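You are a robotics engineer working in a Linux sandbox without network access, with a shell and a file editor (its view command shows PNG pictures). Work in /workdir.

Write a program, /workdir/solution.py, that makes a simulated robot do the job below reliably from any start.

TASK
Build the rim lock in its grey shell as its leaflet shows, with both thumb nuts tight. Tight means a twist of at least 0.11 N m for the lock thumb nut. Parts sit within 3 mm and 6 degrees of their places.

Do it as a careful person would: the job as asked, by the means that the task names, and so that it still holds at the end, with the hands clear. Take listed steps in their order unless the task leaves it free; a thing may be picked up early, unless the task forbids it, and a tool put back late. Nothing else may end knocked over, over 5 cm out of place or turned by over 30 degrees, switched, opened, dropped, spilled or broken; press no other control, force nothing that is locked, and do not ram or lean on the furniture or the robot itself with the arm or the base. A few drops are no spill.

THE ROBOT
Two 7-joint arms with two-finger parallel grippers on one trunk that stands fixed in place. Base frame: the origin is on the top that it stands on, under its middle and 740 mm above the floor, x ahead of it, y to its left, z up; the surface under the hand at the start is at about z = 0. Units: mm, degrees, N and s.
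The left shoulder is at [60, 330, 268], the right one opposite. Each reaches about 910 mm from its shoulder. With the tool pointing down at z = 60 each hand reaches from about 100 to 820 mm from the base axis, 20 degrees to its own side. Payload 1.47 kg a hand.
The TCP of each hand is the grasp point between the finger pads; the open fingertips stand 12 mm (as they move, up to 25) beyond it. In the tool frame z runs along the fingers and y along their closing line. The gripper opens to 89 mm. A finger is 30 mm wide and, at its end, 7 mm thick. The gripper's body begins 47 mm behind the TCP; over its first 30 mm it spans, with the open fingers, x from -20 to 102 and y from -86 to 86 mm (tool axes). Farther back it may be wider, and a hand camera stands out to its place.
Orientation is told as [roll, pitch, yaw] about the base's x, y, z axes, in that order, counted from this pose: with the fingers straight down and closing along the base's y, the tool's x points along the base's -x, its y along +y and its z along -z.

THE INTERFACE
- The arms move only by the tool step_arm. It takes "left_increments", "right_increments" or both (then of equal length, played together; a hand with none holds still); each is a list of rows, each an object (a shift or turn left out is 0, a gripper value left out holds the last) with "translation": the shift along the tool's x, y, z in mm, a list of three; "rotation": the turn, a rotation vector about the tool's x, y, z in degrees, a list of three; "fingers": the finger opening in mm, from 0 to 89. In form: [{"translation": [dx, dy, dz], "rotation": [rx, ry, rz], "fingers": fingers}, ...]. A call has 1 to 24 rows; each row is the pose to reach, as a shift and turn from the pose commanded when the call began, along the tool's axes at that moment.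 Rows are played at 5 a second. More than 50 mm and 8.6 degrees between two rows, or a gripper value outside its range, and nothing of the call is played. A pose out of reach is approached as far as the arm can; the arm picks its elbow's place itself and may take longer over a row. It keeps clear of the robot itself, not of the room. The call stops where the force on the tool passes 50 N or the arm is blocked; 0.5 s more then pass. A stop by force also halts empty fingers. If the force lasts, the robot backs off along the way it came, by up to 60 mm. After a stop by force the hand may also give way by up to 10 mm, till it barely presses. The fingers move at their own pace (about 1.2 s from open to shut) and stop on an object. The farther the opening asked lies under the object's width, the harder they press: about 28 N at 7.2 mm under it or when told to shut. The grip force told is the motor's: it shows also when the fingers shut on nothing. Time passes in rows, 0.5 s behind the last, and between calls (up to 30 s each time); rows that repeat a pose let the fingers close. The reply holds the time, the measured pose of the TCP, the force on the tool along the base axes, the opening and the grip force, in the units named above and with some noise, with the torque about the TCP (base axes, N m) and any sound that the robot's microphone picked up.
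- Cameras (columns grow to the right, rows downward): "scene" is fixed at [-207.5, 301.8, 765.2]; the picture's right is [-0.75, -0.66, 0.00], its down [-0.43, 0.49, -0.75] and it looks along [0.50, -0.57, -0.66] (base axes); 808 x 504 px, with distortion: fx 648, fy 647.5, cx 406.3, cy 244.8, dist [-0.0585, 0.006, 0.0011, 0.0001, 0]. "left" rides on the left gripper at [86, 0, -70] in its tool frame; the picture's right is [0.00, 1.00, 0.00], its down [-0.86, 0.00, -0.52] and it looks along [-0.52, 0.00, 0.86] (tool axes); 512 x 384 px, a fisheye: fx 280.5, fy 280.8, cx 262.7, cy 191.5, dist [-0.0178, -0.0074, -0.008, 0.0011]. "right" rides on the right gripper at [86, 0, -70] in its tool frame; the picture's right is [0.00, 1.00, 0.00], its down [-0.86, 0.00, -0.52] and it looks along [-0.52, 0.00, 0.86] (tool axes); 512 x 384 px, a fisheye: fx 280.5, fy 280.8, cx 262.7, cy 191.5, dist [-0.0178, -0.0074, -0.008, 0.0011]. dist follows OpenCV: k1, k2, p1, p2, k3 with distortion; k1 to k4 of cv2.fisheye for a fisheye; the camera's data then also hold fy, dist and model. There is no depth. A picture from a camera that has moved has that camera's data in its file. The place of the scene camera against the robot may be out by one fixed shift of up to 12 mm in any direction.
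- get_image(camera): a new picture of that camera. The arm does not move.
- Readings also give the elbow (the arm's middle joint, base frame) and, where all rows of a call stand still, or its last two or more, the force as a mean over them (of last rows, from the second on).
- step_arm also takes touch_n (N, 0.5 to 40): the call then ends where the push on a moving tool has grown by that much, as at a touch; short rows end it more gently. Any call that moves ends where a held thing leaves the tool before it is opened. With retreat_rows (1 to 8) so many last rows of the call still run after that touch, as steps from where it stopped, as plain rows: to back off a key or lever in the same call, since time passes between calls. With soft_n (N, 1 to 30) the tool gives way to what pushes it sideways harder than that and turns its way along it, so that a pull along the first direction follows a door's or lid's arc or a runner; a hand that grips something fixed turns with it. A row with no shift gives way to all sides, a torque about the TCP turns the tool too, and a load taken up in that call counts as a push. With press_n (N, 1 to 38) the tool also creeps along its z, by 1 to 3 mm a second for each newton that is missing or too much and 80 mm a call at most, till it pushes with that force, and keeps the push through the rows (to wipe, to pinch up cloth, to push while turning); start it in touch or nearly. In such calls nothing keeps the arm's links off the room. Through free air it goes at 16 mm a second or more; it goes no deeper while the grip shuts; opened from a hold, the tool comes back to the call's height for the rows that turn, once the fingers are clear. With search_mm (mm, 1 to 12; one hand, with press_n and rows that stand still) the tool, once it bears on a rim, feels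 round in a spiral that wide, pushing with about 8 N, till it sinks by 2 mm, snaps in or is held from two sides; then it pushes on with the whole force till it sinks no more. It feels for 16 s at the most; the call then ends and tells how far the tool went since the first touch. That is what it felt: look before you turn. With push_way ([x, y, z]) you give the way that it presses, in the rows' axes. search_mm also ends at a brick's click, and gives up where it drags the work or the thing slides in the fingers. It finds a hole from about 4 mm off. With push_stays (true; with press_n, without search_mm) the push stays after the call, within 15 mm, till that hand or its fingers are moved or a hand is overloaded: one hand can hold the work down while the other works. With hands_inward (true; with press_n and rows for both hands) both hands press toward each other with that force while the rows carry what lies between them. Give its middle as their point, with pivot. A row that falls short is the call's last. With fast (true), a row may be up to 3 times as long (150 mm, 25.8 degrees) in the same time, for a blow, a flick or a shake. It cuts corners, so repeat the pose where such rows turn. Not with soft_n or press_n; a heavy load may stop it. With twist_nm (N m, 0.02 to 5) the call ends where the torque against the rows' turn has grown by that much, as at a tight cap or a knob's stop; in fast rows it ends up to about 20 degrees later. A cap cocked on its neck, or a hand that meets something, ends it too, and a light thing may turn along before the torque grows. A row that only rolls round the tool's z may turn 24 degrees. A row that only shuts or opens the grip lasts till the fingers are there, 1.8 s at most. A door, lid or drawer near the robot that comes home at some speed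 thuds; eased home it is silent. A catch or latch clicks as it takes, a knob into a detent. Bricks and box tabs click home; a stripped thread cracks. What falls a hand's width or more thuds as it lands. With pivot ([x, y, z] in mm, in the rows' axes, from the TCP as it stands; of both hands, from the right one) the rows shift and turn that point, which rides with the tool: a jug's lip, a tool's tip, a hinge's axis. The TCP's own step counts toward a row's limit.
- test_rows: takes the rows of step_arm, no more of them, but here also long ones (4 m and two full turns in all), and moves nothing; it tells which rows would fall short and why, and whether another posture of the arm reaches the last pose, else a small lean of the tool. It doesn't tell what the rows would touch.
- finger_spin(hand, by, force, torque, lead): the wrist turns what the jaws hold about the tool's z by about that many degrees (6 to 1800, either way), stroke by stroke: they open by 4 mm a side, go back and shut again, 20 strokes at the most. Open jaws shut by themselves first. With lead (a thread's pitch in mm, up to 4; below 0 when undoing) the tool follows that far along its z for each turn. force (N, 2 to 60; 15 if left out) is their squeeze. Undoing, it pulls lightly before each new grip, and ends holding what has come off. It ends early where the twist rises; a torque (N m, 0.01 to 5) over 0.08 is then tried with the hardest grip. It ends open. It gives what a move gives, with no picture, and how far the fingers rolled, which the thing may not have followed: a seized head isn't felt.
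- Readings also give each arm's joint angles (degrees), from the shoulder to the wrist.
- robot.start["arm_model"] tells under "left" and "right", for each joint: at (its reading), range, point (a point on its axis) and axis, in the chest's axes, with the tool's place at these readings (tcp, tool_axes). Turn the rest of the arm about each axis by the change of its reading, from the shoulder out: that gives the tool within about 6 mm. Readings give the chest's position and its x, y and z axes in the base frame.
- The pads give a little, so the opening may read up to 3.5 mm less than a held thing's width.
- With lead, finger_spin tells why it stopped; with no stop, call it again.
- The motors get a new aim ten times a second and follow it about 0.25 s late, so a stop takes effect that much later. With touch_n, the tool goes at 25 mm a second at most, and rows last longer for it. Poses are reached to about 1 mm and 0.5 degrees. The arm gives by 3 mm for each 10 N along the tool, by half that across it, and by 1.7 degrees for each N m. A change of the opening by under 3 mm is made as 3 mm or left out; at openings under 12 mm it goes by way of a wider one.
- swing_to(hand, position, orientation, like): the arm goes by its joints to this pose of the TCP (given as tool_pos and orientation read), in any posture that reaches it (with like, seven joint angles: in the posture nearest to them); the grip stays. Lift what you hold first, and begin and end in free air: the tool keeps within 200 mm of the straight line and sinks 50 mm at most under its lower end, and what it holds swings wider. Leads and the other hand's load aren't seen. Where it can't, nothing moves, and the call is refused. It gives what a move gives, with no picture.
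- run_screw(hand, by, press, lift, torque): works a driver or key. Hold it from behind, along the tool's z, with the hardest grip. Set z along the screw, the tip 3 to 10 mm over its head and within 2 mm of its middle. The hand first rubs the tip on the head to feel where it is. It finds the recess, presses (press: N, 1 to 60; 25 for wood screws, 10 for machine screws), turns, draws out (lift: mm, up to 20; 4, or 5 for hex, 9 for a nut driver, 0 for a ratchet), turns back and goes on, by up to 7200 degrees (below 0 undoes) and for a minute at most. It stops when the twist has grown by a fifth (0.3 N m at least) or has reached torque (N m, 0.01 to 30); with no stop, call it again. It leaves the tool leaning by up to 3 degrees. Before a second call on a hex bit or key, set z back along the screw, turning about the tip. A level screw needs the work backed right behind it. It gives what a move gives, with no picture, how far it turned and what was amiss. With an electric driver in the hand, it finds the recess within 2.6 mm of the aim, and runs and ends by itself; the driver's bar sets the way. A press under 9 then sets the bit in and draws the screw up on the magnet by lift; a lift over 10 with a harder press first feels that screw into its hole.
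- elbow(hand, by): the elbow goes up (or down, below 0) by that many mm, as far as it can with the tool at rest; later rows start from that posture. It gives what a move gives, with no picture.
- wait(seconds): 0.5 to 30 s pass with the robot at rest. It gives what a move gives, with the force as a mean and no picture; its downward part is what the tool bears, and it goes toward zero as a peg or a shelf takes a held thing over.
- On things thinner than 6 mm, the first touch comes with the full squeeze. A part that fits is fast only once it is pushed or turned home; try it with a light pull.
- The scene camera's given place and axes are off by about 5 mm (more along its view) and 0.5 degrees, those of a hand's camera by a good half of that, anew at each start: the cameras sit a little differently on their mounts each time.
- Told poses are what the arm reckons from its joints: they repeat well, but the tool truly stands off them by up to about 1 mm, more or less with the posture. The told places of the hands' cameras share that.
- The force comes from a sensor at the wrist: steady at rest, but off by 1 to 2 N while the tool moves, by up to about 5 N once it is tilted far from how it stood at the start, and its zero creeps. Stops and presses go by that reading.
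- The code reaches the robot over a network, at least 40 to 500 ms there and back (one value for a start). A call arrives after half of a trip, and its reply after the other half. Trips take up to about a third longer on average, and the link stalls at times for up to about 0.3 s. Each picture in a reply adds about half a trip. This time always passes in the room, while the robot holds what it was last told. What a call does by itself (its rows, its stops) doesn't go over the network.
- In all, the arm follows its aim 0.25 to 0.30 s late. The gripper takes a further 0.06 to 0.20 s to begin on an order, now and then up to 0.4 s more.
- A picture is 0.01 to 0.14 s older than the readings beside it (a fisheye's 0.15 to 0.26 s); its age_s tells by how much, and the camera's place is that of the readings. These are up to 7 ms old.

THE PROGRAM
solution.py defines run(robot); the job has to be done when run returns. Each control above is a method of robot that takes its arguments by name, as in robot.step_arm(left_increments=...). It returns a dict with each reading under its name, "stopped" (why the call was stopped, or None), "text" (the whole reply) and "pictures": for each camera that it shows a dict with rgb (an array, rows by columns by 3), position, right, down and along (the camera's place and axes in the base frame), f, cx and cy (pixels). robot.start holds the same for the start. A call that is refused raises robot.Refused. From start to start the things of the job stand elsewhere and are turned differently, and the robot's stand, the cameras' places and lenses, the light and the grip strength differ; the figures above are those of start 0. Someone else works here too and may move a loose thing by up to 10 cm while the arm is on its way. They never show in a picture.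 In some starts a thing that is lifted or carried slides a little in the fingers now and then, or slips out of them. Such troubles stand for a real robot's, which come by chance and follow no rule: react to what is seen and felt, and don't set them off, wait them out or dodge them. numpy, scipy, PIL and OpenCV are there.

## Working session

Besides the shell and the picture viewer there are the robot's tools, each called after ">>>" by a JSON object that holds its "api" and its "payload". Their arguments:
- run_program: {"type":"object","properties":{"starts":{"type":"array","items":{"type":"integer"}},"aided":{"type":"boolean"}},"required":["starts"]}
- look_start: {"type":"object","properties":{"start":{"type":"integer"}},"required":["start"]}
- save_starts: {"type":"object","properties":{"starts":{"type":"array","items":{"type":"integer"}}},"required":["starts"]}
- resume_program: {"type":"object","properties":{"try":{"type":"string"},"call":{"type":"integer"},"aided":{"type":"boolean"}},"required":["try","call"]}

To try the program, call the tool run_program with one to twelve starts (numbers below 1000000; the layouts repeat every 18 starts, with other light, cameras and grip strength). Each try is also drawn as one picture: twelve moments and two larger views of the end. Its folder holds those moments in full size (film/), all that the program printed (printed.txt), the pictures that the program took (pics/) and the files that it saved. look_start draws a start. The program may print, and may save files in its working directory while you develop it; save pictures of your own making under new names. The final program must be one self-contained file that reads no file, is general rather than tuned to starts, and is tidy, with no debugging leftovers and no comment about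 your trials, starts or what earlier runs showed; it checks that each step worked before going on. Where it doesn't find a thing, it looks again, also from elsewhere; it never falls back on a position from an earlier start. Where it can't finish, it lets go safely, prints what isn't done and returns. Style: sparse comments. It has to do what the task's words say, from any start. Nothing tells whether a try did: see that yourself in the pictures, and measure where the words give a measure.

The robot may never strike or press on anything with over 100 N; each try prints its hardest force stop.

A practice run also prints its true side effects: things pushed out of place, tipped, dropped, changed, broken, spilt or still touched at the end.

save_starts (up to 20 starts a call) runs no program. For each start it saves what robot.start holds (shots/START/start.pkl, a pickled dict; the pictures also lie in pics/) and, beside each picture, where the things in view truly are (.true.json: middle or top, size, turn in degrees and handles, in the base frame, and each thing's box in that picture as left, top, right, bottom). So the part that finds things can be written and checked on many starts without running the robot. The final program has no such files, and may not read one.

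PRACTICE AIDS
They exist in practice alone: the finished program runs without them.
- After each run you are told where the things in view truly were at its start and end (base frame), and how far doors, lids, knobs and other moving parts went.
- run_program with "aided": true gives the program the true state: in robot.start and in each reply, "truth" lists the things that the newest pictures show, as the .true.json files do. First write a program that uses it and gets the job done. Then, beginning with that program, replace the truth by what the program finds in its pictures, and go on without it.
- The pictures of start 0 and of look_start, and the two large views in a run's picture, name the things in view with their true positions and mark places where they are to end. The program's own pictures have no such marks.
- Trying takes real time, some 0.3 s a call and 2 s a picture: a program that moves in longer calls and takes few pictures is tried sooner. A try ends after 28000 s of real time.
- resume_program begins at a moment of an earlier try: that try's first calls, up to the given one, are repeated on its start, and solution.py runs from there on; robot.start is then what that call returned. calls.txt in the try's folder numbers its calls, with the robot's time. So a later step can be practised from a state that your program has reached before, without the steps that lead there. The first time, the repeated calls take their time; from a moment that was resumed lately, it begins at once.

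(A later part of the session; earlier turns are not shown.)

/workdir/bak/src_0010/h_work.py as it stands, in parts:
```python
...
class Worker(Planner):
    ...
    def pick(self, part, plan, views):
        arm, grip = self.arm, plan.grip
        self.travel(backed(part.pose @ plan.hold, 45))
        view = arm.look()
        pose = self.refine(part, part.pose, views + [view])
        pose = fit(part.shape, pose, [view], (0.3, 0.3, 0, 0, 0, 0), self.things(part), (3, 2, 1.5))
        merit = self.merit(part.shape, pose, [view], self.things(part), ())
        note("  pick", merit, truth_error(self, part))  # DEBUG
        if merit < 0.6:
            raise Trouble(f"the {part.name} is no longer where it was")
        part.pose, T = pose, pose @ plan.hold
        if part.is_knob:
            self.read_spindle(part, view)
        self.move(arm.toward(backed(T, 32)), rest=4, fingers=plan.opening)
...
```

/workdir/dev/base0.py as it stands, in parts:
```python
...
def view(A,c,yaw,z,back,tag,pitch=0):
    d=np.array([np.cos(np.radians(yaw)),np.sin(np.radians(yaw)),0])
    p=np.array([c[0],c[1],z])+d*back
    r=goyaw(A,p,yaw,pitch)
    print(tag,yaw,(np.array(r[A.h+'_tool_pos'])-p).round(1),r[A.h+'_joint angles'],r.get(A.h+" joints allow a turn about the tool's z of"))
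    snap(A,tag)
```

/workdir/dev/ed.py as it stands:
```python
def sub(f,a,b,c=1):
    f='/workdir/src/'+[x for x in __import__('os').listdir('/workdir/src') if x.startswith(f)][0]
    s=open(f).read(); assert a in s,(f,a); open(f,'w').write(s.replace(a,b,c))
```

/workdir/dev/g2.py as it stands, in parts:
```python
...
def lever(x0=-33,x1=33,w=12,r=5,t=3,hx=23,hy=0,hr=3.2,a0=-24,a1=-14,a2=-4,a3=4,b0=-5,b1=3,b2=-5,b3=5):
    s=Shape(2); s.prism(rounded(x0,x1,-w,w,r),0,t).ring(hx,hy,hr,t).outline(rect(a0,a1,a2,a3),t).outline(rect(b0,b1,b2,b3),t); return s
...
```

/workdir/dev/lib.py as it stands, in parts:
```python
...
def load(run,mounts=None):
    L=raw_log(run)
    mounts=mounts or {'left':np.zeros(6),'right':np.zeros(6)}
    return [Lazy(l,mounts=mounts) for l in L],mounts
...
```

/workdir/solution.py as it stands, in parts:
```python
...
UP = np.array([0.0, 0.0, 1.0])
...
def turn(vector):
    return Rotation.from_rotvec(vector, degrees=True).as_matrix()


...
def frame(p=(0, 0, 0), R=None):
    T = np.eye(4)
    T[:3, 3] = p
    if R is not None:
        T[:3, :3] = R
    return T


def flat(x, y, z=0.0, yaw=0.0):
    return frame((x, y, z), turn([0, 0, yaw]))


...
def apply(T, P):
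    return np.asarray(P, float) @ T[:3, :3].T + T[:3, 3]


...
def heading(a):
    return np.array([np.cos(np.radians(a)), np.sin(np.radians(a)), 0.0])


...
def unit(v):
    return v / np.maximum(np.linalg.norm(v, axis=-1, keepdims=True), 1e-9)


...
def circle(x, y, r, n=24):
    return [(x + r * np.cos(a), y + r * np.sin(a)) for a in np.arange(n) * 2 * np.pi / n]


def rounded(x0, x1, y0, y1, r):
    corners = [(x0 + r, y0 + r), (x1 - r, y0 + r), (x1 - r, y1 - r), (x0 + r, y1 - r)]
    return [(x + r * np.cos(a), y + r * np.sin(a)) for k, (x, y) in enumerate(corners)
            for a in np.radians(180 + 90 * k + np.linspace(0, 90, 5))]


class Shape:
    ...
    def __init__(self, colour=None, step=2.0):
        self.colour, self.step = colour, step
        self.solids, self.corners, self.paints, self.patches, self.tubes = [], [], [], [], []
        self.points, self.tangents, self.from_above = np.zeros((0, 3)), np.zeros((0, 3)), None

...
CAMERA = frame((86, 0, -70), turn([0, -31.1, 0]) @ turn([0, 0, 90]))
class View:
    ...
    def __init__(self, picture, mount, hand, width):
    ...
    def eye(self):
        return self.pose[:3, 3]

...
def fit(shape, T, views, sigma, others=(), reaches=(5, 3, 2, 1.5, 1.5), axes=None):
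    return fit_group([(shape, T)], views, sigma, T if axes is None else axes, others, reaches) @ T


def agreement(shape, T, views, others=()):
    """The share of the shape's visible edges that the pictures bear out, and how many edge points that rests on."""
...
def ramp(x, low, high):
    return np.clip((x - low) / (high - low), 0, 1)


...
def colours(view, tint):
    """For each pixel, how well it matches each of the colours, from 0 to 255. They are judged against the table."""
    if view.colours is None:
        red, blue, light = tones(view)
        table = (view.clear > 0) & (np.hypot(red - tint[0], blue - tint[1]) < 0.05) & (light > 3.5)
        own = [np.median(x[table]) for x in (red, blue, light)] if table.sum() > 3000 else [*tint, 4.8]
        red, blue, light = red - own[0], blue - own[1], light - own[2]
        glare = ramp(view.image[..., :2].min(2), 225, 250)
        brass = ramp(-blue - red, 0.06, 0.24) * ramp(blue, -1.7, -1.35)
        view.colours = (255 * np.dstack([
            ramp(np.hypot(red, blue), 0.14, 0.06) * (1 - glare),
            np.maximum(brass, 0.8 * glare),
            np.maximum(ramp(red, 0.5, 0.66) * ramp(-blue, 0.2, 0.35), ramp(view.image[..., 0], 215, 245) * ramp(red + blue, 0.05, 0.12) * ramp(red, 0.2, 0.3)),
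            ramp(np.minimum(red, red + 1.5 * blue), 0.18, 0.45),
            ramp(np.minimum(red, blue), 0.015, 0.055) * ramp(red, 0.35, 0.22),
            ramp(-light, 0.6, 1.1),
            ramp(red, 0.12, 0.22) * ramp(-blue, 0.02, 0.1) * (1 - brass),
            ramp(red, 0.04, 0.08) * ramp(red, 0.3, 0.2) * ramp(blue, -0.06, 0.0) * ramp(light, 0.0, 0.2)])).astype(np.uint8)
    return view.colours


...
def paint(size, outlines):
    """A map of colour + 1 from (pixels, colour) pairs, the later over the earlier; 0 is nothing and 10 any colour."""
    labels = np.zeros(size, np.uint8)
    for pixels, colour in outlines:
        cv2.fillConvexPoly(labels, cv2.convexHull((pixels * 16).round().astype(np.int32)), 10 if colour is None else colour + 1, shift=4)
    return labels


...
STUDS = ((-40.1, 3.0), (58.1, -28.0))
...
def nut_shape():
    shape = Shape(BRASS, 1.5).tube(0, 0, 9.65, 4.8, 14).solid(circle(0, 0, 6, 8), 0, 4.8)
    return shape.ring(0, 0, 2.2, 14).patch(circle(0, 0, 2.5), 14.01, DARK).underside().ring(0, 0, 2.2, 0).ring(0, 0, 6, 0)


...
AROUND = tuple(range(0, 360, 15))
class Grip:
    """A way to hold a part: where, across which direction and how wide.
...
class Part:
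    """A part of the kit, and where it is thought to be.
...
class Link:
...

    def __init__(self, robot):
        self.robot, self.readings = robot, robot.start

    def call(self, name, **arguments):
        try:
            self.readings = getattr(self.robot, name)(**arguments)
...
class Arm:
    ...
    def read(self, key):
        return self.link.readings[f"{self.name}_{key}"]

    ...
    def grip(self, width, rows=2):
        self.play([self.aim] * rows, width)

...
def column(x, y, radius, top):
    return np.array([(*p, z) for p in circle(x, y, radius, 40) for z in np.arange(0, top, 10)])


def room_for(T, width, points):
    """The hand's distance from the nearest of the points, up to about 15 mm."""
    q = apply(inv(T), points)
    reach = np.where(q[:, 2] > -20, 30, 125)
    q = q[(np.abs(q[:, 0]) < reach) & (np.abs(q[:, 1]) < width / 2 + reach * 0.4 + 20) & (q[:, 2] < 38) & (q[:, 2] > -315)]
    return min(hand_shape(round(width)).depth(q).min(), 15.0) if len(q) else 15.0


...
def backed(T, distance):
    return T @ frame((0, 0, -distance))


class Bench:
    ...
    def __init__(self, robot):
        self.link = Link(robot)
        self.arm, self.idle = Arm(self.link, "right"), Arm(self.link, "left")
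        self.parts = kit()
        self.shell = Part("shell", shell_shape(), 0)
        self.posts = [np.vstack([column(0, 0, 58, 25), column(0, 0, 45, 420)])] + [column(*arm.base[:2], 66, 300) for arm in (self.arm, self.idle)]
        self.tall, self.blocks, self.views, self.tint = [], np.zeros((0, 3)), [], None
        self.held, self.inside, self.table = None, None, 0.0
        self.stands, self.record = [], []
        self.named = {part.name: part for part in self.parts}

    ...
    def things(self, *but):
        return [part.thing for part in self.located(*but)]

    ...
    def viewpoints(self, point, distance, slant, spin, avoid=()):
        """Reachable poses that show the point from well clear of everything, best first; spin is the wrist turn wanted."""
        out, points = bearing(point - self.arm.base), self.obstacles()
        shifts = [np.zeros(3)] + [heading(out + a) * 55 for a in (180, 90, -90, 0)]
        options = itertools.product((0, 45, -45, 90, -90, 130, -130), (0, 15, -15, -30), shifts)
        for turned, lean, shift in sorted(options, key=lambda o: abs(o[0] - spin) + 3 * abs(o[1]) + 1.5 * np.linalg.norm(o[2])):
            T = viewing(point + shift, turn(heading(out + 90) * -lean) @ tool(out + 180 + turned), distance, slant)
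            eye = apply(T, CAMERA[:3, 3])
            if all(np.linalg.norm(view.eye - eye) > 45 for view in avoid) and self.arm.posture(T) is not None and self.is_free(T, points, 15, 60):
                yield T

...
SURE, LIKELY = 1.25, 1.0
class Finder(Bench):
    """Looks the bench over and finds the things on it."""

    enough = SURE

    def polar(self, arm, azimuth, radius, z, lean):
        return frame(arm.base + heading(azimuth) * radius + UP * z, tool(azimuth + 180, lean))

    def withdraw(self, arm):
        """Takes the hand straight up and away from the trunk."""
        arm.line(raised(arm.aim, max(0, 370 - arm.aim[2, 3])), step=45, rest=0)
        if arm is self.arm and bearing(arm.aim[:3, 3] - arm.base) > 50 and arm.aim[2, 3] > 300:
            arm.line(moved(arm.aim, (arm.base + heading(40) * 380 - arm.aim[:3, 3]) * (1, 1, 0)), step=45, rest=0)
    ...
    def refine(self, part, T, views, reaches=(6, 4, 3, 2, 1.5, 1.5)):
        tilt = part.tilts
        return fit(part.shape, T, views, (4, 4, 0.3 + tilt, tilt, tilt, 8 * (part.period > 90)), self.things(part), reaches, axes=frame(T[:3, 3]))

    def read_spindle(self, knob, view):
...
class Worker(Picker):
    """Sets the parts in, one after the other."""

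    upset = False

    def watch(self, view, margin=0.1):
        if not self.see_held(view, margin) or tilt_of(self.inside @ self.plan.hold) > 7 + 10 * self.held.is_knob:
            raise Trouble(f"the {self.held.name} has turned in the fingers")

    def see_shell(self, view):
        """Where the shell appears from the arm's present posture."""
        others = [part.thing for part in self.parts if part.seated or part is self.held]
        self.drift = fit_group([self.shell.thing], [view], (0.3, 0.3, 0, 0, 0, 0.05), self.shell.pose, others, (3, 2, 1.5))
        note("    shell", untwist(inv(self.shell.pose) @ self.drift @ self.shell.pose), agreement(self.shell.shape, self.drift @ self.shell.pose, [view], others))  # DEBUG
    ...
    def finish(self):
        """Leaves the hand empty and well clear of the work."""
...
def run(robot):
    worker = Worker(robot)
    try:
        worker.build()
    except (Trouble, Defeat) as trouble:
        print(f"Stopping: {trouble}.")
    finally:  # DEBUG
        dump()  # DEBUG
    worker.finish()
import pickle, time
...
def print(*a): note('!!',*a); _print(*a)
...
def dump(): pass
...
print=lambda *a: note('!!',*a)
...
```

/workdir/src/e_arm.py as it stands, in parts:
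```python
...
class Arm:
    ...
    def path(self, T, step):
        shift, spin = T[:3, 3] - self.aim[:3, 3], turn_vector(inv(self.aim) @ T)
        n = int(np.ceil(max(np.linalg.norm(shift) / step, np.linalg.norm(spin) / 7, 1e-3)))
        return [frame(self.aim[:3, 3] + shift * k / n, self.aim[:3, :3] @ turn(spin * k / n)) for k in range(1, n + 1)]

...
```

```bash
cd /workdir; python - <<'E'
import sys; sys.path.insert(0,'/workdir/dev')
from ed import sub
sub('i_','''        self.tries += 1
''','''        self.tries = 1 if on_stud else self.tries + 1
''')
E
cat build.sh; cat src/a_geom.py; sed -n 1,27p src/b_shape.py; sed -n 104,140p src/b_shape.py; sed -n '1,8p;41,226p' src/c_view.py
```

```text
#!/bin/bash
# ./build.sh [dev files...]  -> dev build;  ./build.sh final -> tidy build
cd /workdir
if [ "$1" = final ]; then cat src/*.py | grep -v '# DEBUG$' > solution.py; else cat src/*.py dev/hooks.py "$@" > solution.py; fi
python -m pyflakes solution.py 2>/dev/null | head; python -c "compile(open('solution.py').read(),'s','exec')"; wc -l solution.py
"""Builds the rim lock: finds each part with the hand cameras, fits a shape to it and sets it in by sight and touch."""
import functools
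import itertools

import cv2
import numpy as np
from numpy.linalg import inv
from scipy import ndimage, spatial
from scipy.spatial.transform import Rotation

UP = np.array([0.0, 0.0, 1.0])
DOWN = np.diag([-1.0, 1.0, -1.0])


class Trouble(Exception):
    """A step did not work."""


class NoWay(Trouble):
    """The arm can't get there."""


class Missing(Trouble):
    """A part is nowhere to be seen."""


class Defeat(Exception):
    """A step did not work however it was tried."""


# ---------------------------------------------------------------- poses

def turn(vector):
    return Rotation.from_rotvec(vector, degrees=True).as_matrix()


def turn_vector(R):
    return Rotation.from_matrix(R[:3, :3]).as_rotvec(degrees=True)


def frame(p=(0, 0, 0), R=None):
    T = np.eye(4)
    T[:3, 3] = p
    if R is not None:
        T[:3, :3] = R
    return T


def flat(x, y, z=0.0, yaw=0.0):
    return frame((x, y, z), turn([0, 0, yaw]))


def twist(v):
    return frame(v[:3], turn(v[3:]))


def untwist(T):
    return np.r_[T[:3, 3], turn_vector(T)]


def apply(T, P):
    return np.asarray(P, float) @ T[:3, :3].T + T[:3, 3]


def moved(T, shift):
    return frame(T[:3, 3] + shift, T[:3, :3])


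def raised(T, dz):
    return moved(T, UP * dz)


def wrap(a):
    return (a + 180) % 360 - 180


def bearing(v):
    return np.degrees(np.arctan2(v[1], v[0]))


def heading(a):
    return np.array([np.cos(np.radians(a)), np.sin(np.radians(a)), 0.0])


def yaw_of(T):
    return bearing(T[:3, 0])


def tilt_of(T):
    return np.degrees(np.arccos(np.clip(T[2, 2], -1, 1)))


def tool(yaw, pitch=0.0, roll=0.0):
    return Rotation.from_euler("xyz", [roll, pitch, yaw], degrees=True).as_matrix() @ DOWN


def gap(A, B):
    """Distance and angle between two poses."""
    return np.linalg.norm(A[:3, 3] - B[:3, 3]), np.linalg.norm(turn_vector(inv(A) @ B))


def unit(v):
    return v / np.maximum(np.linalg.norm(v, axis=-1, keepdims=True), 1e-9)


# ---------------------------------------------------------------- shapes

def rect(x0, x1, y0, y1):
    return [(x0, y0), (x1, y0), (x1, y1), (x0, y1)]


def circle(x, y, r, n=24):
    return [(x + r * np.cos(a), y + r * np.sin(a)) for a in np.arange(n) * 2 * np.pi / n]


def rounded(x0, x1, y0, y1, r):
    corners = [(x0 + r, y0 + r), (x1 - r, y0 + r), (x1 - r, y1 - r), (x0 + r, y1 - r)]
    return [(x + r * np.cos(a), y + r * np.sin(a)) for k, (x, y) in enumerate(corners)
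            for a in np.radians(180 + 90 * k + np.linspace(0, 90, 5))]


class Shape:
    """A rigid thing made of convex solids, with sample points along the edges that a camera can see."""

    def __init__(self, colour=None, step=2.0):
        self.colour, self.step = colour, step
        self.solids, self.corners, self.paints, self.patches, self.tubes = [], [], [], [], []
        self.points, self.tangents, self.from_above = np.zeros((0, 3)), np.zeros((0, 3)), None

    def count(self, length):
        return max(1, int(round(length / self.step)))


    def hides(self, P, eye, margin=-0.12):
        """Which of the points P are behind or inside this shape, seen from eye (all in its own frame)."""
        hidden = np.zeros(len(P), bool)
        for normals, offsets in self.solids:
            room = offsets + margin - P @ normals.T
            rate = (eye - P) @ normals.T
            rate[np.abs(rate) < 1e-9] = 1e-9
            t = room / rate
            hidden |= np.where(rate < 0, t, 0).max(1).clip(0) < np.where(rate > 0, t, 1).min(1).clip(None, 1)
        return hidden

    def depth(self, P):
        """Roughly the distance of the points from the shape; below 0 inside."""
        return np.min([(P @ normals.T - offsets).max(1) for normals, offsets in self.solids], 0)

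    def skin(self, step, colour=None):
        """Points all over the solids, or those of one colour, about step apart."""
        points = []
        for corners in itertools.compress(self.corners, [colour in (None, painted) for painted in self.paints]):
            poly, z0, z1 = corners[:len(corners) // 2, :2], corners[0, 2], corners[-1, 2]
            rim = np.vstack([np.linspace(a, b, int(np.linalg.norm(b - a) / step) + 1, endpoint=False)
                             for a, b in zip(poly, np.roll(poly, -1, 0))])
            points += [np.c_[rim, np.full(len(rim), z)] for z in np.linspace(z0, z1, int((z1 - z0) / step) + 2)]
            inner = np.mgrid[tuple(slice(low + step / 2, high, step) for low, high in zip(poly.min(0), poly.max(0)))].reshape(2, -1).T
            inner = inner[[cv2.pointPolygonTest(poly.astype(np.float32), tuple(p), False) > 0 for p in inner]]
            points += [np.c_[inner, np.full(len(inner), z)] for z in (z0, z1)]
        return np.vstack(points)

    @property
    def vertices(self):
        return np.vstack(self.corners)


# ---------------------------------------------------------------- pictures

def reach_of_tips(width):
    """How far the fingertips stand beyond the TCP at this opening."""
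    return np.sqrt(55.0 ** 2 - (width / 2 - 9.0) ** 2) - 30.0


@functools.cache

    @property
    def eye(self):
        return self.pose[:3, 3]

    def pixels(self, P, pose=None):
        q = apply(inv(self.pose if pose is None else pose), P)
        k, r = self.dist, np.maximum(np.hypot(q[..., 0], q[..., 1]), 1e-9)
        a = np.minimum(np.arctan2(r, q[..., 2]), 1.3)
        a2 = a * a
        scale = a * (1 + a2 * (k[0] + a2 * (k[1] + a2 * (k[2] + a2 * k[3])))) / r
        return self.centre + self.focal * q[..., :2] * scale[..., None]

    def clear_pixels(self):
        """The pixels that show neither the lens's rim nor the hand itself."""
        h, w = self.rgb.shape[:2]
        v, u = np.mgrid[:h, :w]
        hidden = (np.hypot(u - self.centre[0], v - self.centre[1]) > self.focal[0] * 0.95).astype(np.uint8)
        hidden[[0, -1]] = hidden[:, [0, -1]] = 1
        for block in hand_shape(round(self.width)).corners[:8] + [np.array([(x, y, -56) for x in (-30, 24) for y in (-60, 60)])]:
            cv2.fillConvexPoly(hidden, cv2.convexHull(self.pixels(apply(self.hand, block)).round().astype(np.int32)), 1)
        return 1 - cv2.dilate(hidden, np.ones((5, 5), np.uint8))

    def without(self, clouds):
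        """The clear pixels that none of the clouds of points covers."""
        clear = self.clear.copy()
        for points in clouds:
            points = points[(points - self.eye) @ self.pose[:3, 2] > 10]
            if len(points) > 2:
                hull = cv2.convexHull(self.pixels(points).round().astype(np.int32))
                cv2.polylines(cv2.fillConvexPoly(clear, hull, 0), [hull], True, 0, 3)
        return clear

    def shows(self, uv, clear=None):
        h, w = self.clear.shape
        clear = self.clear if clear is None else clear
        return clear[uv[..., 1].round().astype(int).clip(0, h - 1), uv[..., 0].round().astype(int).clip(0, w - 1)] > 0

    def sample(self, uv, image=None):
        grid = uv.reshape(len(uv), -1, 2).astype(np.float32)
        image = self.image if image is None else image
        out = cv2.remap(image, grid[..., 0], grid[..., 1], cv2.INTER_LINEAR, borderMode=cv2.BORDER_REPLICATE)
        return out.reshape(uv.shape[:-1] + image.shape[2:])

    def compare(self, old):
        """Marks the pixels that differ from an older view from the same place."""
        uv = np.dstack(np.meshgrid(*map(np.arange, self.clear.shape[::-1])))
        P = apply(self.pose, np.dstack([np.tan((uv - self.centre) / self.focal), np.ones(self.clear.shape)]) * 200)
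        now, then = np.log(self.image + 12), np.log(old.sample(uv + old.pixels(P) - self.pixels(P)) + 12)
        now -= np.median((now - then)[self.clear > 0], 0)
        change = np.maximum(now - cv2.dilate(then, np.ones((3, 3))), cv2.erode(then, np.ones((3, 3))) - now).max(2)
        self.news = cv2.dilate(cv2.medianBlur(((change - 0.03) / 0.1).clip(0, 1), 3), np.ones((3, 3))) * self.clear

    def visible(self, P, things):
        """Which world points are in the picture and behind none of the things, given as (shape, pose)."""
        seen = self.shows(self.pixels(P))
        for shape, T in things:
            back = inv(T)
            seen[seen] = ~shape.hides(apply(back, P[seen]), apply(back, self.eye))
        return seen

    def edges(self, shape, T, others=()):
        """The shape's visible edge points: their indices, world places, pixels and normals in the picture."""
        P, tangents = shape.edges(apply(inv(T), self.eye))
        P, tangents = apply(T, P), tangents @ T[:3, :3].T
        index = np.flatnonzero(self.visible(P, [(shape, T), *others]))
        P = P[index]
        uv = self.pixels(P)
        along = self.pixels(P + tangents[index] * 0.2) - uv
        return index, P, uv, unit(along) @ np.array([[0.0, 1.0], [-1.0, 0.0]])

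    def slopes(self, uv, normals, reach):
        """The strength of the picture's edges across the given normals, in half-pixel steps out to reach."""
        steps = np.arange(-reach - 1, reach + 1.01, 0.5)
        side = normals[:, ::-1] * (1, -1)
        grid = uv[:, None, None] + normals[:, None, None] * steps[:, None, None] + side[:, None, None] * np.array([[-1.3], [0], [1.3]])
        profile = self.sample(grid).mean(2)
        step = np.linalg.norm(profile[:, 2:] - profile[:, :-2], axis=2)
        return steps[1:-1], step / np.sqrt(profile[:, 1:-1].mean(2) / 100 + 0.15)

    def nearest_edges(self, uv, normals, reach):
        """Offset (pixels) and strength of the likeliest edge near each point."""
        steps, s = self.slopes(uv, normals, reach)
        a, b, c = s[:, :-2], s[:, 1:-1], s[:, 2:]
        merit = np.where((b >= a) & (b >= c), np.sqrt(b), 0) * np.exp(-0.5 * (steps[1:-1] / (0.7 * reach)) ** 2)
        rows, k = np.arange(len(uv)), merit.argmax(1)
        a, b, c = a[rows, k], b[rows, k], c[rows, k]
        offset = steps[1:-1][k] + 0.25 * ((a - c) / np.minimum(a - 2 * b + c, -1e-6)).clip(-1, 1)
        return offset, np.where(merit[rows, k] > 0, b, 0)

    def pull(self, P, uv, normals):
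        """How each point's pixel moves along its normal as the point moves in the world."""
        return np.stack([np.sum((self.pixels(P + 0.1 * e) - uv) * normals, 1) / 0.1 for e in np.eye(3)], 1)


# ---------------------------------------------------------------- fitting shapes to pictures

EDGE = 9.0


def motion_rows(P, pull, T):
    """Pixel motion for a small shift (mm) and turn (degrees) about the frame T, in its axes."""
    return np.hstack([pull @ T[:3, :3], np.radians(np.cross(P - T[:3, 3], pull) @ T[:3, :3])])


def robust_step(J, offsets, weights, state, sigma, scale):
    """The step that best explains the offsets, where state + step is held towards 0 with spread sigma."""
    free = sigma > 0
    J, step = J[:, free], np.zeros(len(sigma))
    for k in range(6):
        r = offsets - J @ step[free]
        w = weights / (1 + (r / (scale * (2 if k < 2 else 1))) ** 2) ** 2
        H = (J.T * w) @ J + np.diag(sigma[free] ** -2.0)
        step[free] = np.linalg.solve(H, (J.T * w) @ offsets - state[free] * sigma[free] ** -2.0)
    return step


def edge_weight(strength):
    return strength ** 4 / (strength ** 4 + EDGE ** 4)


def fit_group(things, views, sigma, axes, others=(), reaches=(5, 3, 2, 1.5, 1.5)):
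    """The common motion that lays the edges of the things on those in the views. sigma is its freedom in the axes given."""
    sigma, motion = np.array(sigma, float), np.eye(4)
    for reach in reaches:
        rows, offsets, weights = [], [], []
        group = [(shape, motion @ T) for shape, T in things]
        for view, (k, (shape, T)) in itertools.product(views, enumerate(group)):
            _, P, uv, normals = view.edges(shape, T, [*others, *group[:k], *group[k + 1:]])
            if len(P):
                offset, strength = view.nearest_edges(uv, normals, reach)
                rows.append(motion_rows(P, view.pull(P, uv, normals), motion @ axes))
                offsets.append(offset)
                weights.append(edge_weight(strength))
        if not rows:
            break
        step = robust_step(np.vstack(rows), np.concatenate(offsets), np.concatenate(weights),
                           untwist(inv(axes) @ motion @ axes), sigma, reach / 2)
        motion = motion @ axes @ twist(step) @ inv(axes)
    return motion


def fit(shape, T, views, sigma, others=(), reaches=(5, 3, 2, 1.5, 1.5), axes=None):
    return fit_group([(shape, T)], views, sigma, T if axes is None else axes, others, reaches) @ T


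def agreement(shape, T, views, others=()):
    """The share of the shape's visible edges that the pictures bear out, and how many edge points that rests on."""
    marks = [np.zeros(0)]
    for view in views:
        _, P, uv, normals = view.edges(shape, T, others)
        if len(P):
            offset, strength = view.nearest_edges(uv, normals, 2)
            marks.append(edge_weight(strength) * np.exp(-0.5 * (offset / 0.8) ** 2))
    marks = np.concatenate(marks)
    return marks.sum() / (len(marks) + 5), len(marks)


def calibrate(shape, T, views, height, reaches=(8, 6, 4, 3, 3, 2, 2, 1.5, 1.5)):
    """Fits a level shape and the camera's mount together. height is the doubt about the shape's z."""
    mount, n = views[0].mount, len(views)
    for view in views:
        view.slack[:] = 0
    for reach in reaches:
        sigma = np.r_[30, 30, height, 0, 0, 10, 4, 4, 7, [0.5] * 3, np.tile([0.25] * 3 + [0.03] * 3, n) * (reach < 2)]
        rows, offsets, weights = [], [], []
        for i, view in enumerate(views):
            _, P, uv, normals = view.edges(shape, T)
            if not len(P):
                continue
            offset, strength = view.nearest_edges(uv, normals, reach)
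            pull, J = view.pull(P, uv, normals), np.zeros((len(P), len(sigma)))
            J[:, :6] = motion_rows(P, pull, T)
            J[:, 6:12] = J[:, 12 + 6 * i:18 + 6 * i] = -motion_rows(P, pull, view.pose)
            rows.append(J)
            offsets.append(offset)
            weights.append(edge_weight(strength))
        state = np.r_[np.zeros(6), mount, np.concatenate([view.slack for view in views])]
        step = robust_step(np.vstack(rows), np.concatenate(offsets), np.concatenate(weights), state, sigma, reach / 2)
        T = T @ twist(step[:6])
        mount += step[6:12]
        for i, view in enumerate(views):
            view.slack += step[12 + 6 * i:18 + 6 * i]
    return T
```

```bash
cd /workdir; ./build.sh final; awk 'length>140{print FILENAME":"FNR": "$0}' src/*.py | grep -v "# DEBUG$"; cat > dev/unused.py <<'E'
import ast,re,collections
s=open('/workdir/solution.py').read(); t=ast.parse(s); words=collections.Counter(re.findall(r'\w+',s))
for n in ast.walk(t):
    if isinstance(n,(ast.FunctionDef,ast.ClassDef)) and words[n.name]<2 and n.name not in('run','__init__'): print('unused',n.name)
    if isinstance(n,ast.FunctionDef):
        st={x.id for x in ast.walk(n) if isinstance(x,ast.Name) and isinstance(x.ctx,ast.Store)}|{a.arg for a in n.args.args}
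        ld={x.id for x in ast.walk(n) if isinstance(x,ast.Name) and isinstance(x.ctx,ast.Load)}
        u=st-ld-{'_','self'}
        if u: print(n.name,u)
st={x.attr for x in ast.walk(t) if isinstance(x,ast.Attribute) and isinstance(x.ctx,ast.Store)}; ld={x.attr for x in ast.walk(t) if isinstance(x,ast.Attribute) and isinstance(x.ctx,ast.Load)}
print('attrs',st-ld)
for n in t.body:
    if isinstance(n,ast.Assign):
        for x in ast.walk(n):
            if isinstance(x,ast.Name) and isinstance(x.ctx,ast.Store) and words[x.id]<2: print('const',x.id)
print('note' in words, 'truth' in s, 'DEBUG' in s)
E
python dev/unused.py
```

```text
2172 solution.py
src/d_colour.py:38:             np.maximum(ramp(red, 0.5, 0.66) * ramp(-blue, 0.2, 0.35), ramp(view.image[..., 0], 215, 245) * ramp(red + blue, 0.05, 0.12) * ramp(red, 0.2, 0.3)),
src/d_parts.py:66:     body = rounded(-9.15, 9.15, -9.15, 9.15, 5)[:5] + circle(0, 0, 9.15, 20)[15:] + circle(0, 0, 9.15, 20)[:6] + rounded(-9.15, 9.15, -9.15, 9.15, 5)[15:]
src/d_table.py:103:     parts += [Part(f"{name} thumb nut", nut_shape(), 12, flat(x, y, 22.8), [Grip(0, 0, 0, 19.3, 0, 3.5, 4, AROUND)], 1, drop=4.7, doubts=(0,))
src/f_bench.py:32:         self.posts = [np.vstack([column(0, 0, 58, 25), column(0, 0, 45, 420)])] + [column(*arm.base[:2], 66, 300) for arm in (self.arm, self.idle)]
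src/f_bench.py:165:             if all(np.linalg.norm(view.eye - eye) > 45 for view in avoid) and self.arm.posture(T) is not None and self.is_free(T, points, 15, 60):
src/f_volume.py:19:         layers.append(colours(view, tint)[..., colour] / np.float32(255) * (1 - np.float32(0.6) * cv2.dilate(paint(size, same), np.ones((3, 3)))))
src/f_volume.py:33:             hits, area, new = hits + np.sum(view.news * body), area + body.sum(), new + np.sum(view.news * cv2.dilate(body, np.ones((31, 31))))
src/f_volume.py:42:         self.origin, self.wanted = np.r_[point[:2] - half, table - 4], sorted({colour for colour in part.shape.paints if colour is not None})
src/f_volume.py:75:         R[::2] = turn(rng.uniform(0, 360, (50000, 1)) * UP) @ turn(rng.normal(0, 8, (50000, 3)) + rng.choice([0, 0, 180], (50000, 1)) * (1, 0, 0))
src/f_volume.py:93:             if len(found) < count and all(tree.query(apply(inv(T) @ other, shape.vertices))[0].max() > 3 + part.length / 27 for other in found):
src/g_find.py:109:         return fit(part.shape, T, views, (4, 4, 0.3 + tilt, tilt, tilt, 8 * (part.period > 90)), self.things(part), reaches, axes=frame(T[:3, 3]))
src/g_find.py:119:                 self.votes[k] += (weight @ np.take_along_axis(strength, np.round(normals @ shifts + 6).astype(int), 1)).max() / (weight.sum() + 10)
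src/g_find.py:199:         marks = [agreement(lever.shape, fit(lever.shape, T, views, (2, 2, 1, 0.5, 0.5, 3), others, (3, 2, 1.5, 1.5)), views, others)[0] for T in poses]
src/h_plan.py:20:             cost = abs(lean) / 4 + abs(skew) / 2 + 3 * (part.length > 140) * abs(heading(extra)[1]) + 1 + part.is_knob * heading(4 * extra)[0]
src/h_plan.py:140:                 room = min(room, room_for(low, plan.span + 1, points) + 2, *(room_for(backed(T, d), plan.opening, points) for d in (10, 20, 45)))
src/h_plan.py:199:                 found.append((min(costs + [55]) + 8 * ramp(depths[d], 14, 0).sum() / ramp(depths[0], 14, 0).sum().clip(1) - min(d, 12) / 2, way * d))
src/h_plan.py:219:                 gain = np.where(bite > 1, 8 + 3 * bite, 2 * (on_part - floor).clip(-99, 4)) - np.abs(np.cross(miss, unit(shift))[..., 2]) / 3
src/h_plan.py:252:         cost += np.maximum(0, 45 + 25 * self.plan.grip.is_pinch - room) / 3 + 100 * (room < 15) + 100 * (np.linalg.norm(spots, axis=1) < 240)
src/h_plan.py:255:         again = [plan for plan in usual_plans(part) if plan.cost < 2.1 and self.seat_for(part, plan, inside)[0] is not None][::1 + 2 * (part.period < 180)]
src/i_work.py:16:         pose = fit(part.shape, self.refine(part, part.pose, views + [view]), [view], (0.3, 0.3, 0, 0, 0, 0), others, (3, 2, 1.5), frame(part.middle))
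src/i_work.py:55:         if not (min(max(grip.width - 3.5, 0.6), 4) if grip.is_pinch else grip.width - 3.5) < arm.width < plan.span + 2.5 + 4 * grip.is_pinch:
src/i_work.py:96:             sigma, starts = (1, 0.5, 1, 2, 3, 0), [(0, 0, z, b, a, 0) for z, b, a in itertools.product((0, 2, 4.5), (0, 4, -4), (0, 5, -5, 11, -11))]
attrs set()
False False False
```

```bash
cd /workdir; cp -r src bak/src_1350; cat > /tmp/e8.py <<'E'
import sys; sys.path.insert(0,'/workdir/dev')
from ed import sub
sub('d_c','''            np.maximum(ramp(red, 0.5, 0.66) * ramp(-blue, 0.2, 0.35), ramp(view.image[..., 0], 215, 245) * ramp(red + blue, 0.05, 0.12) * ramp(red, 0.2, 0.3)),
''','''            np.maximum(ramp(red, 0.5, 0.66) * ramp(-blue, 0.2, 0.35), bright_copper),
''')
sub('d_c','''        view.colours = (255''','''        bright_copper = ramp(view.image[..., 0], 215, 245) * ramp(red + blue, 0.05, 0.12) * ramp(red, 0.2, 0.3)
        view.colours = (255''')
sub('d_p','''    body = rounded(-9.15, 9.15, -9.15, 9.15, 5)[:5] + circle(0, 0, 9.15, 20)[15:] + circle(0, 0, 9.15, 20)[:6] + rounded(-9.15, 9.15, -9.15, 9.15, 5)[15:]
''','''    square, disc = rounded(-9.15, 9.15, -9.15, 9.15, 5), circle(0, 0, 9.15, 20)
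    body = square[:5] + disc[15:] + disc[:6] + square[15:]
''')
sub('d_t','''    parts += [Part(f"{name} thumb nut", nut_shape(), 12, flat(x, y, 22.8), [Grip(0, 0, 0, 19.3, 0, 3.5, 4, AROUND)], 1, drop=4.7, doubts=(0,))
              for name, (x, y) in zip(("first", "second"), STUDS)]
''','''    for name, (x, y) in zip(("first", "second"), STUDS):
        grips = [Grip(0, 0, 0, 19.3, 0, 3.5, 4, AROUND)]
        parts.append(Part(f"{name} thumb nut", nut_shape(), 12, flat(x, y, 22.8), grips, 1, drop=4.7, doubts=(0,)))
''')
sub('f_b','''        self.posts = [np.vstack([column(0, 0, 58, 25), column(0, 0, 45, 420)])] + [column(*arm.base[:2], 66, 300) for arm in (self.arm, self.idle)]
''','''        trunk = np.vstack([column(0, 0, 58, 25), column(0, 0, 45, 420)])
        self.posts = [trunk] + [column(*arm.base[:2], 66, 300) for arm in (self.arm, self.idle)]
''')
sub('f_b','''        self.held, self.inside, self.table = None, None, 0.0
        self.stands, self.record = [], []
''','''        self.table, self.stands, self.record = 0.0, [], []
        self.held = self.inside = self.plan = self.match = None
''')
sub('f_b','''            eye = apply(T, CAMERA[:3, 3])
            if all(np.linalg.norm(view.eye - eye) > 45 for view in avoid) and self.arm''','''            is_new = all(np.linalg.norm(view.eye - apply(T, CAMERA[:3, 3])) > 45 for view in avoid)
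            if is_new and self.arm''')
sub('f_v','''        layers.append(colours(view, tint)[..., colour] / np.float32(255) * (1 - np.float32(0.6) * cv2.dilate(paint(size, same), np.ones((3, 3)))))
''','''        explained = cv2.dilate(paint(size, same), np.ones((3, 3)))
        layers.append(colours(view, tint)[..., colour] / np.float32(255) * (1 - np.float32(0.6) * explained))
''')
sub('f_v','''            hits, area, new = hits + np.sum(view.news * body), area + body.sum(), new + np.sum(view.news * cv2.dilate(body, np.ones((31, 31))))
''','''            hits, area = hits + np.sum(view.news * body), area + body.sum()
            new += np.sum(view.news * cv2.dilate(body, np.ones((31, 31))))
''')
sub('f_v','''        self.origin, self.wanted = np.r_[point[:2] - half, table - 4], sorted({colour for colour in part.shape.paints if colour is not None})
''','''        self.origin, self.wanted = np.r_[point[:2] - half, table - 4], sorted(set(part.shape.paints) - {None})
''')
sub('f_v','''        R[::2] = turn(rng.uniform(0, 360, (50000, 1)) * UP) @ turn(rng.normal(0, 8, (50000, 3)) + rng.choice([0, 0, 180], (50000, 1)) * (1, 0, 0))
''','''        spins = turn(rng.uniform(0, 360, (50000, 1)) * UP)
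        R[::2] = spins @ turn(rng.normal(0, 8, (50000, 3)) + rng.choice([0, 0, 180], (50000, 1)) * (1, 0, 0))
''')
sub('f_v','''            if len(found) < count and all(tree.query(apply(inv(T) @ other, shape.vertices))[0].max() > 3 + part.length / 27 for other in found):
''','''            distances = (tree.query(apply(inv(T) @ other, shape.vertices))[0].max() for other in found)
            if len(found) < count and all(distance > 3 + part.length / 27 for distance in distances):
''')
sub('g_','''        tilt = part.tilts
        return fit(part.shape, T, views, (4, 4, 0.3 + tilt, tilt, tilt, 8 * (part.period > 90)), self.things(part), reaches, axes=frame(T[:3, 3]))
''','''        sigma = (4, 4, 0.3 + part.tilts, part.tilts, part.tilts, 8 * (part.period > 90))
        return fit(part.shape, T, views, sigma, self.things(part), reaches, axes=frame(T[:3, 3]))
''')
sub('g_','''                self.votes[k] += (weight @ np.take_along_axis(strength, np.round(normals @ shifts + 6).astype(int), 1)).max() / (weight.sum() + 10)
''','''                marks = weight @ np.take_along_axis(strength, np.round(normals @ shifts + 6).astype(int), 1)
                self.votes[k] += marks.max() / (weight.sum() + 10)
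''')
sub('g_','''        marks = [agreement(lever.shape, fit(lever.shape, T, views, (2, 2, 1, 0.5, 0.5, 3), others, (3, 2, 1.5, 1.5)), views, others)[0] for T in poses]
''','''        fitted = [fit(lever.shape, T, views, (2, 2, 1, 0.5, 0.5, 3), others, (3, 2, 1.5, 1.5)) for T in poses]
        marks = [agreement(lever.shape, T, views, others)[0] for T in fitted]
''')
sub('g_','''    enough = SURE
''','''    enough, votes = SURE, None
''')
sub('h_','''            cost = abs(lean) / 4 + abs(skew) / 2 + 3 * (part.length > 140) * abs(heading(extra)[1]) + 1 + part.is_knob * heading(4 * extra)[0]
''','''            cost = 1 + abs(lean) / 4 + abs(skew) / 2
            cost += 3 * (part.length > 140) * abs(heading(extra)[1]) + part.is_knob * heading(4 * extra)[0]
''')
sub('h_','''                room = min(room, room_for(low, plan.span + 1, points) + 2, *(room_for(backed(T, d), plan.opening, points) for d in (10, 20, 45)))
''','''                on_the_way = min(room_for(backed(T, d), plan.opening, points) for d in (10, 20, 45))
                room = min(room, room_for(low, plan.span + 1, points) + 2, on_the_way)
''')
sub('h_','''                found.append((min(costs + [55]) + 8 * ramp(depths[d], 14, 0).sum() / ramp(depths[0], 14, 0).sum().clip(1) - min(d, 12) / 2, way * d))
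''','''                crowding = ramp(depths[d], 14, 0).sum() / ramp(depths[0], 14, 0).sum().clip(1)
                found.append((min(costs + [55]) + 8 * crowding - min(d, 12) / 2, way * d))
''')
sub('h_','''                gain = np.where(bite > 1, 8 + 3 * bite, 2 * (on_part - floor).clip(-99, 4)) - np.abs(np.cross(miss, unit(shift))[..., 2]) / 3
''','''                gain = np.where(bite > 1, 8 + 3 * bite, 2 * (on_part - floor).clip(-99, 4))
                gain = gain - np.abs(np.cross(miss, unit(shift))[..., 2]) / 3
''')
sub('h_','''        cost += np.maximum(0, 45 + 25 * self.plan.grip.is_pinch - room) / 3 + 100 * (room < 15) + 100 * (np.linalg.norm(spots, axis=1) < 240)
''','''        cost += np.maximum(0, 45 + 25 * self.plan.grip.is_pinch - room) / 3
        cost += 100 * (room < 15) + 100 * (np.linalg.norm(spots, axis=1) < 240)
''')
sub('h_','''is not None][::1 + 2 * (part.period < 180)]
''','''is not None]
        again = again[::3] if part.period < 180 else again
''')
sub('i_','''        pose = fit(part.shape, self.refine(part, part.pose, views + [view]), [view], (0.3''','''        pose = self.refine(part, part.pose, views + [view])
        pose = fit(part.shape, pose, [view], (0.3''')
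sub('i_','''        if not (min(max(grip.width - 3.5, 0.6), 4) if grip.is_pinch else grip.width - 3.5) < arm.width < plan.span + 2.5 + 4 * grip.is_pinch:
''','''        least = np.clip(grip.width - 3.5, 0.6, 4) if grip.is_pinch else grip.width - 3.5
        if not least < arm.width < plan.span + 2.5 + 4 * grip.is_pinch:
''')
sub('i_','''            sigma, starts = (1, 0.5, 1, 2, 3, 0), [(0, 0, z, b, a, 0) for z, b, a in itertools.product((0, 2, 4.5), (0, 4, -4), (0, 5, -5, 11, -11))]
''','''            sigma = (1, 0.5, 1, 2, 3, 0)
            starts = [(0, 0, z, b, a, 0) for z, b, a in itertools.product((0, 2, 4.5), (0, 4, -4), (0, 5, -5, 11, -11))]
''')
sub('i_','''    upset = False

''','''    def __init__(self, robot):
        super().__init__(robot)
        self.upset, self.tries, self.pushes, self.drift = False, 0, [], np.eye(4)

''')
sub('i_','''    except (Trouble, Defeat) as trouble:
        print(f"Stopping: {trouble}.")
    finally:  # DEBUG
        dump()  # DEBUG
    worker.finish()''','''    except (Trouble, Defeat) as trouble:
        print(f"Stopping: {trouble}.")
    finally:
        worker.finish()''')
E
python /tmp/e8.py; ./build.sh final; awk 'length>140' solution.py | wc -l; python dev/unused.py; grep -n "#" solution.py | grep -v "# ------" ; python - <<'E'
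import pickle,solution
class R:
    class Refused(Exception): pass
    start=pickle.load(open('/workdir/shots/0/start.pkl','rb'))
w=solution.Worker(R()); print([p.name for p in w.parts])
E
```

```text
2194 solution.py
0
attrs set()
False False False
606:# The shell's frame: origin in the middle of its floor, x away from the faceplate, y towards the latch.
['dead bolt', 'brass lever', 'black lever', 'copper lever', 'latch bolt', 'latch spring', 'follower', 'cover', 'first thumb nut', 'second thumb nut', 'knob']
```

```bash
cd /workdir; wc -l solution.py; grep -c DEBUG solution.py; ls
```

```text
2194 solution.py
0
bak
build.sh
dev
pics
runs
shots
solution.py
src
start0
v
```

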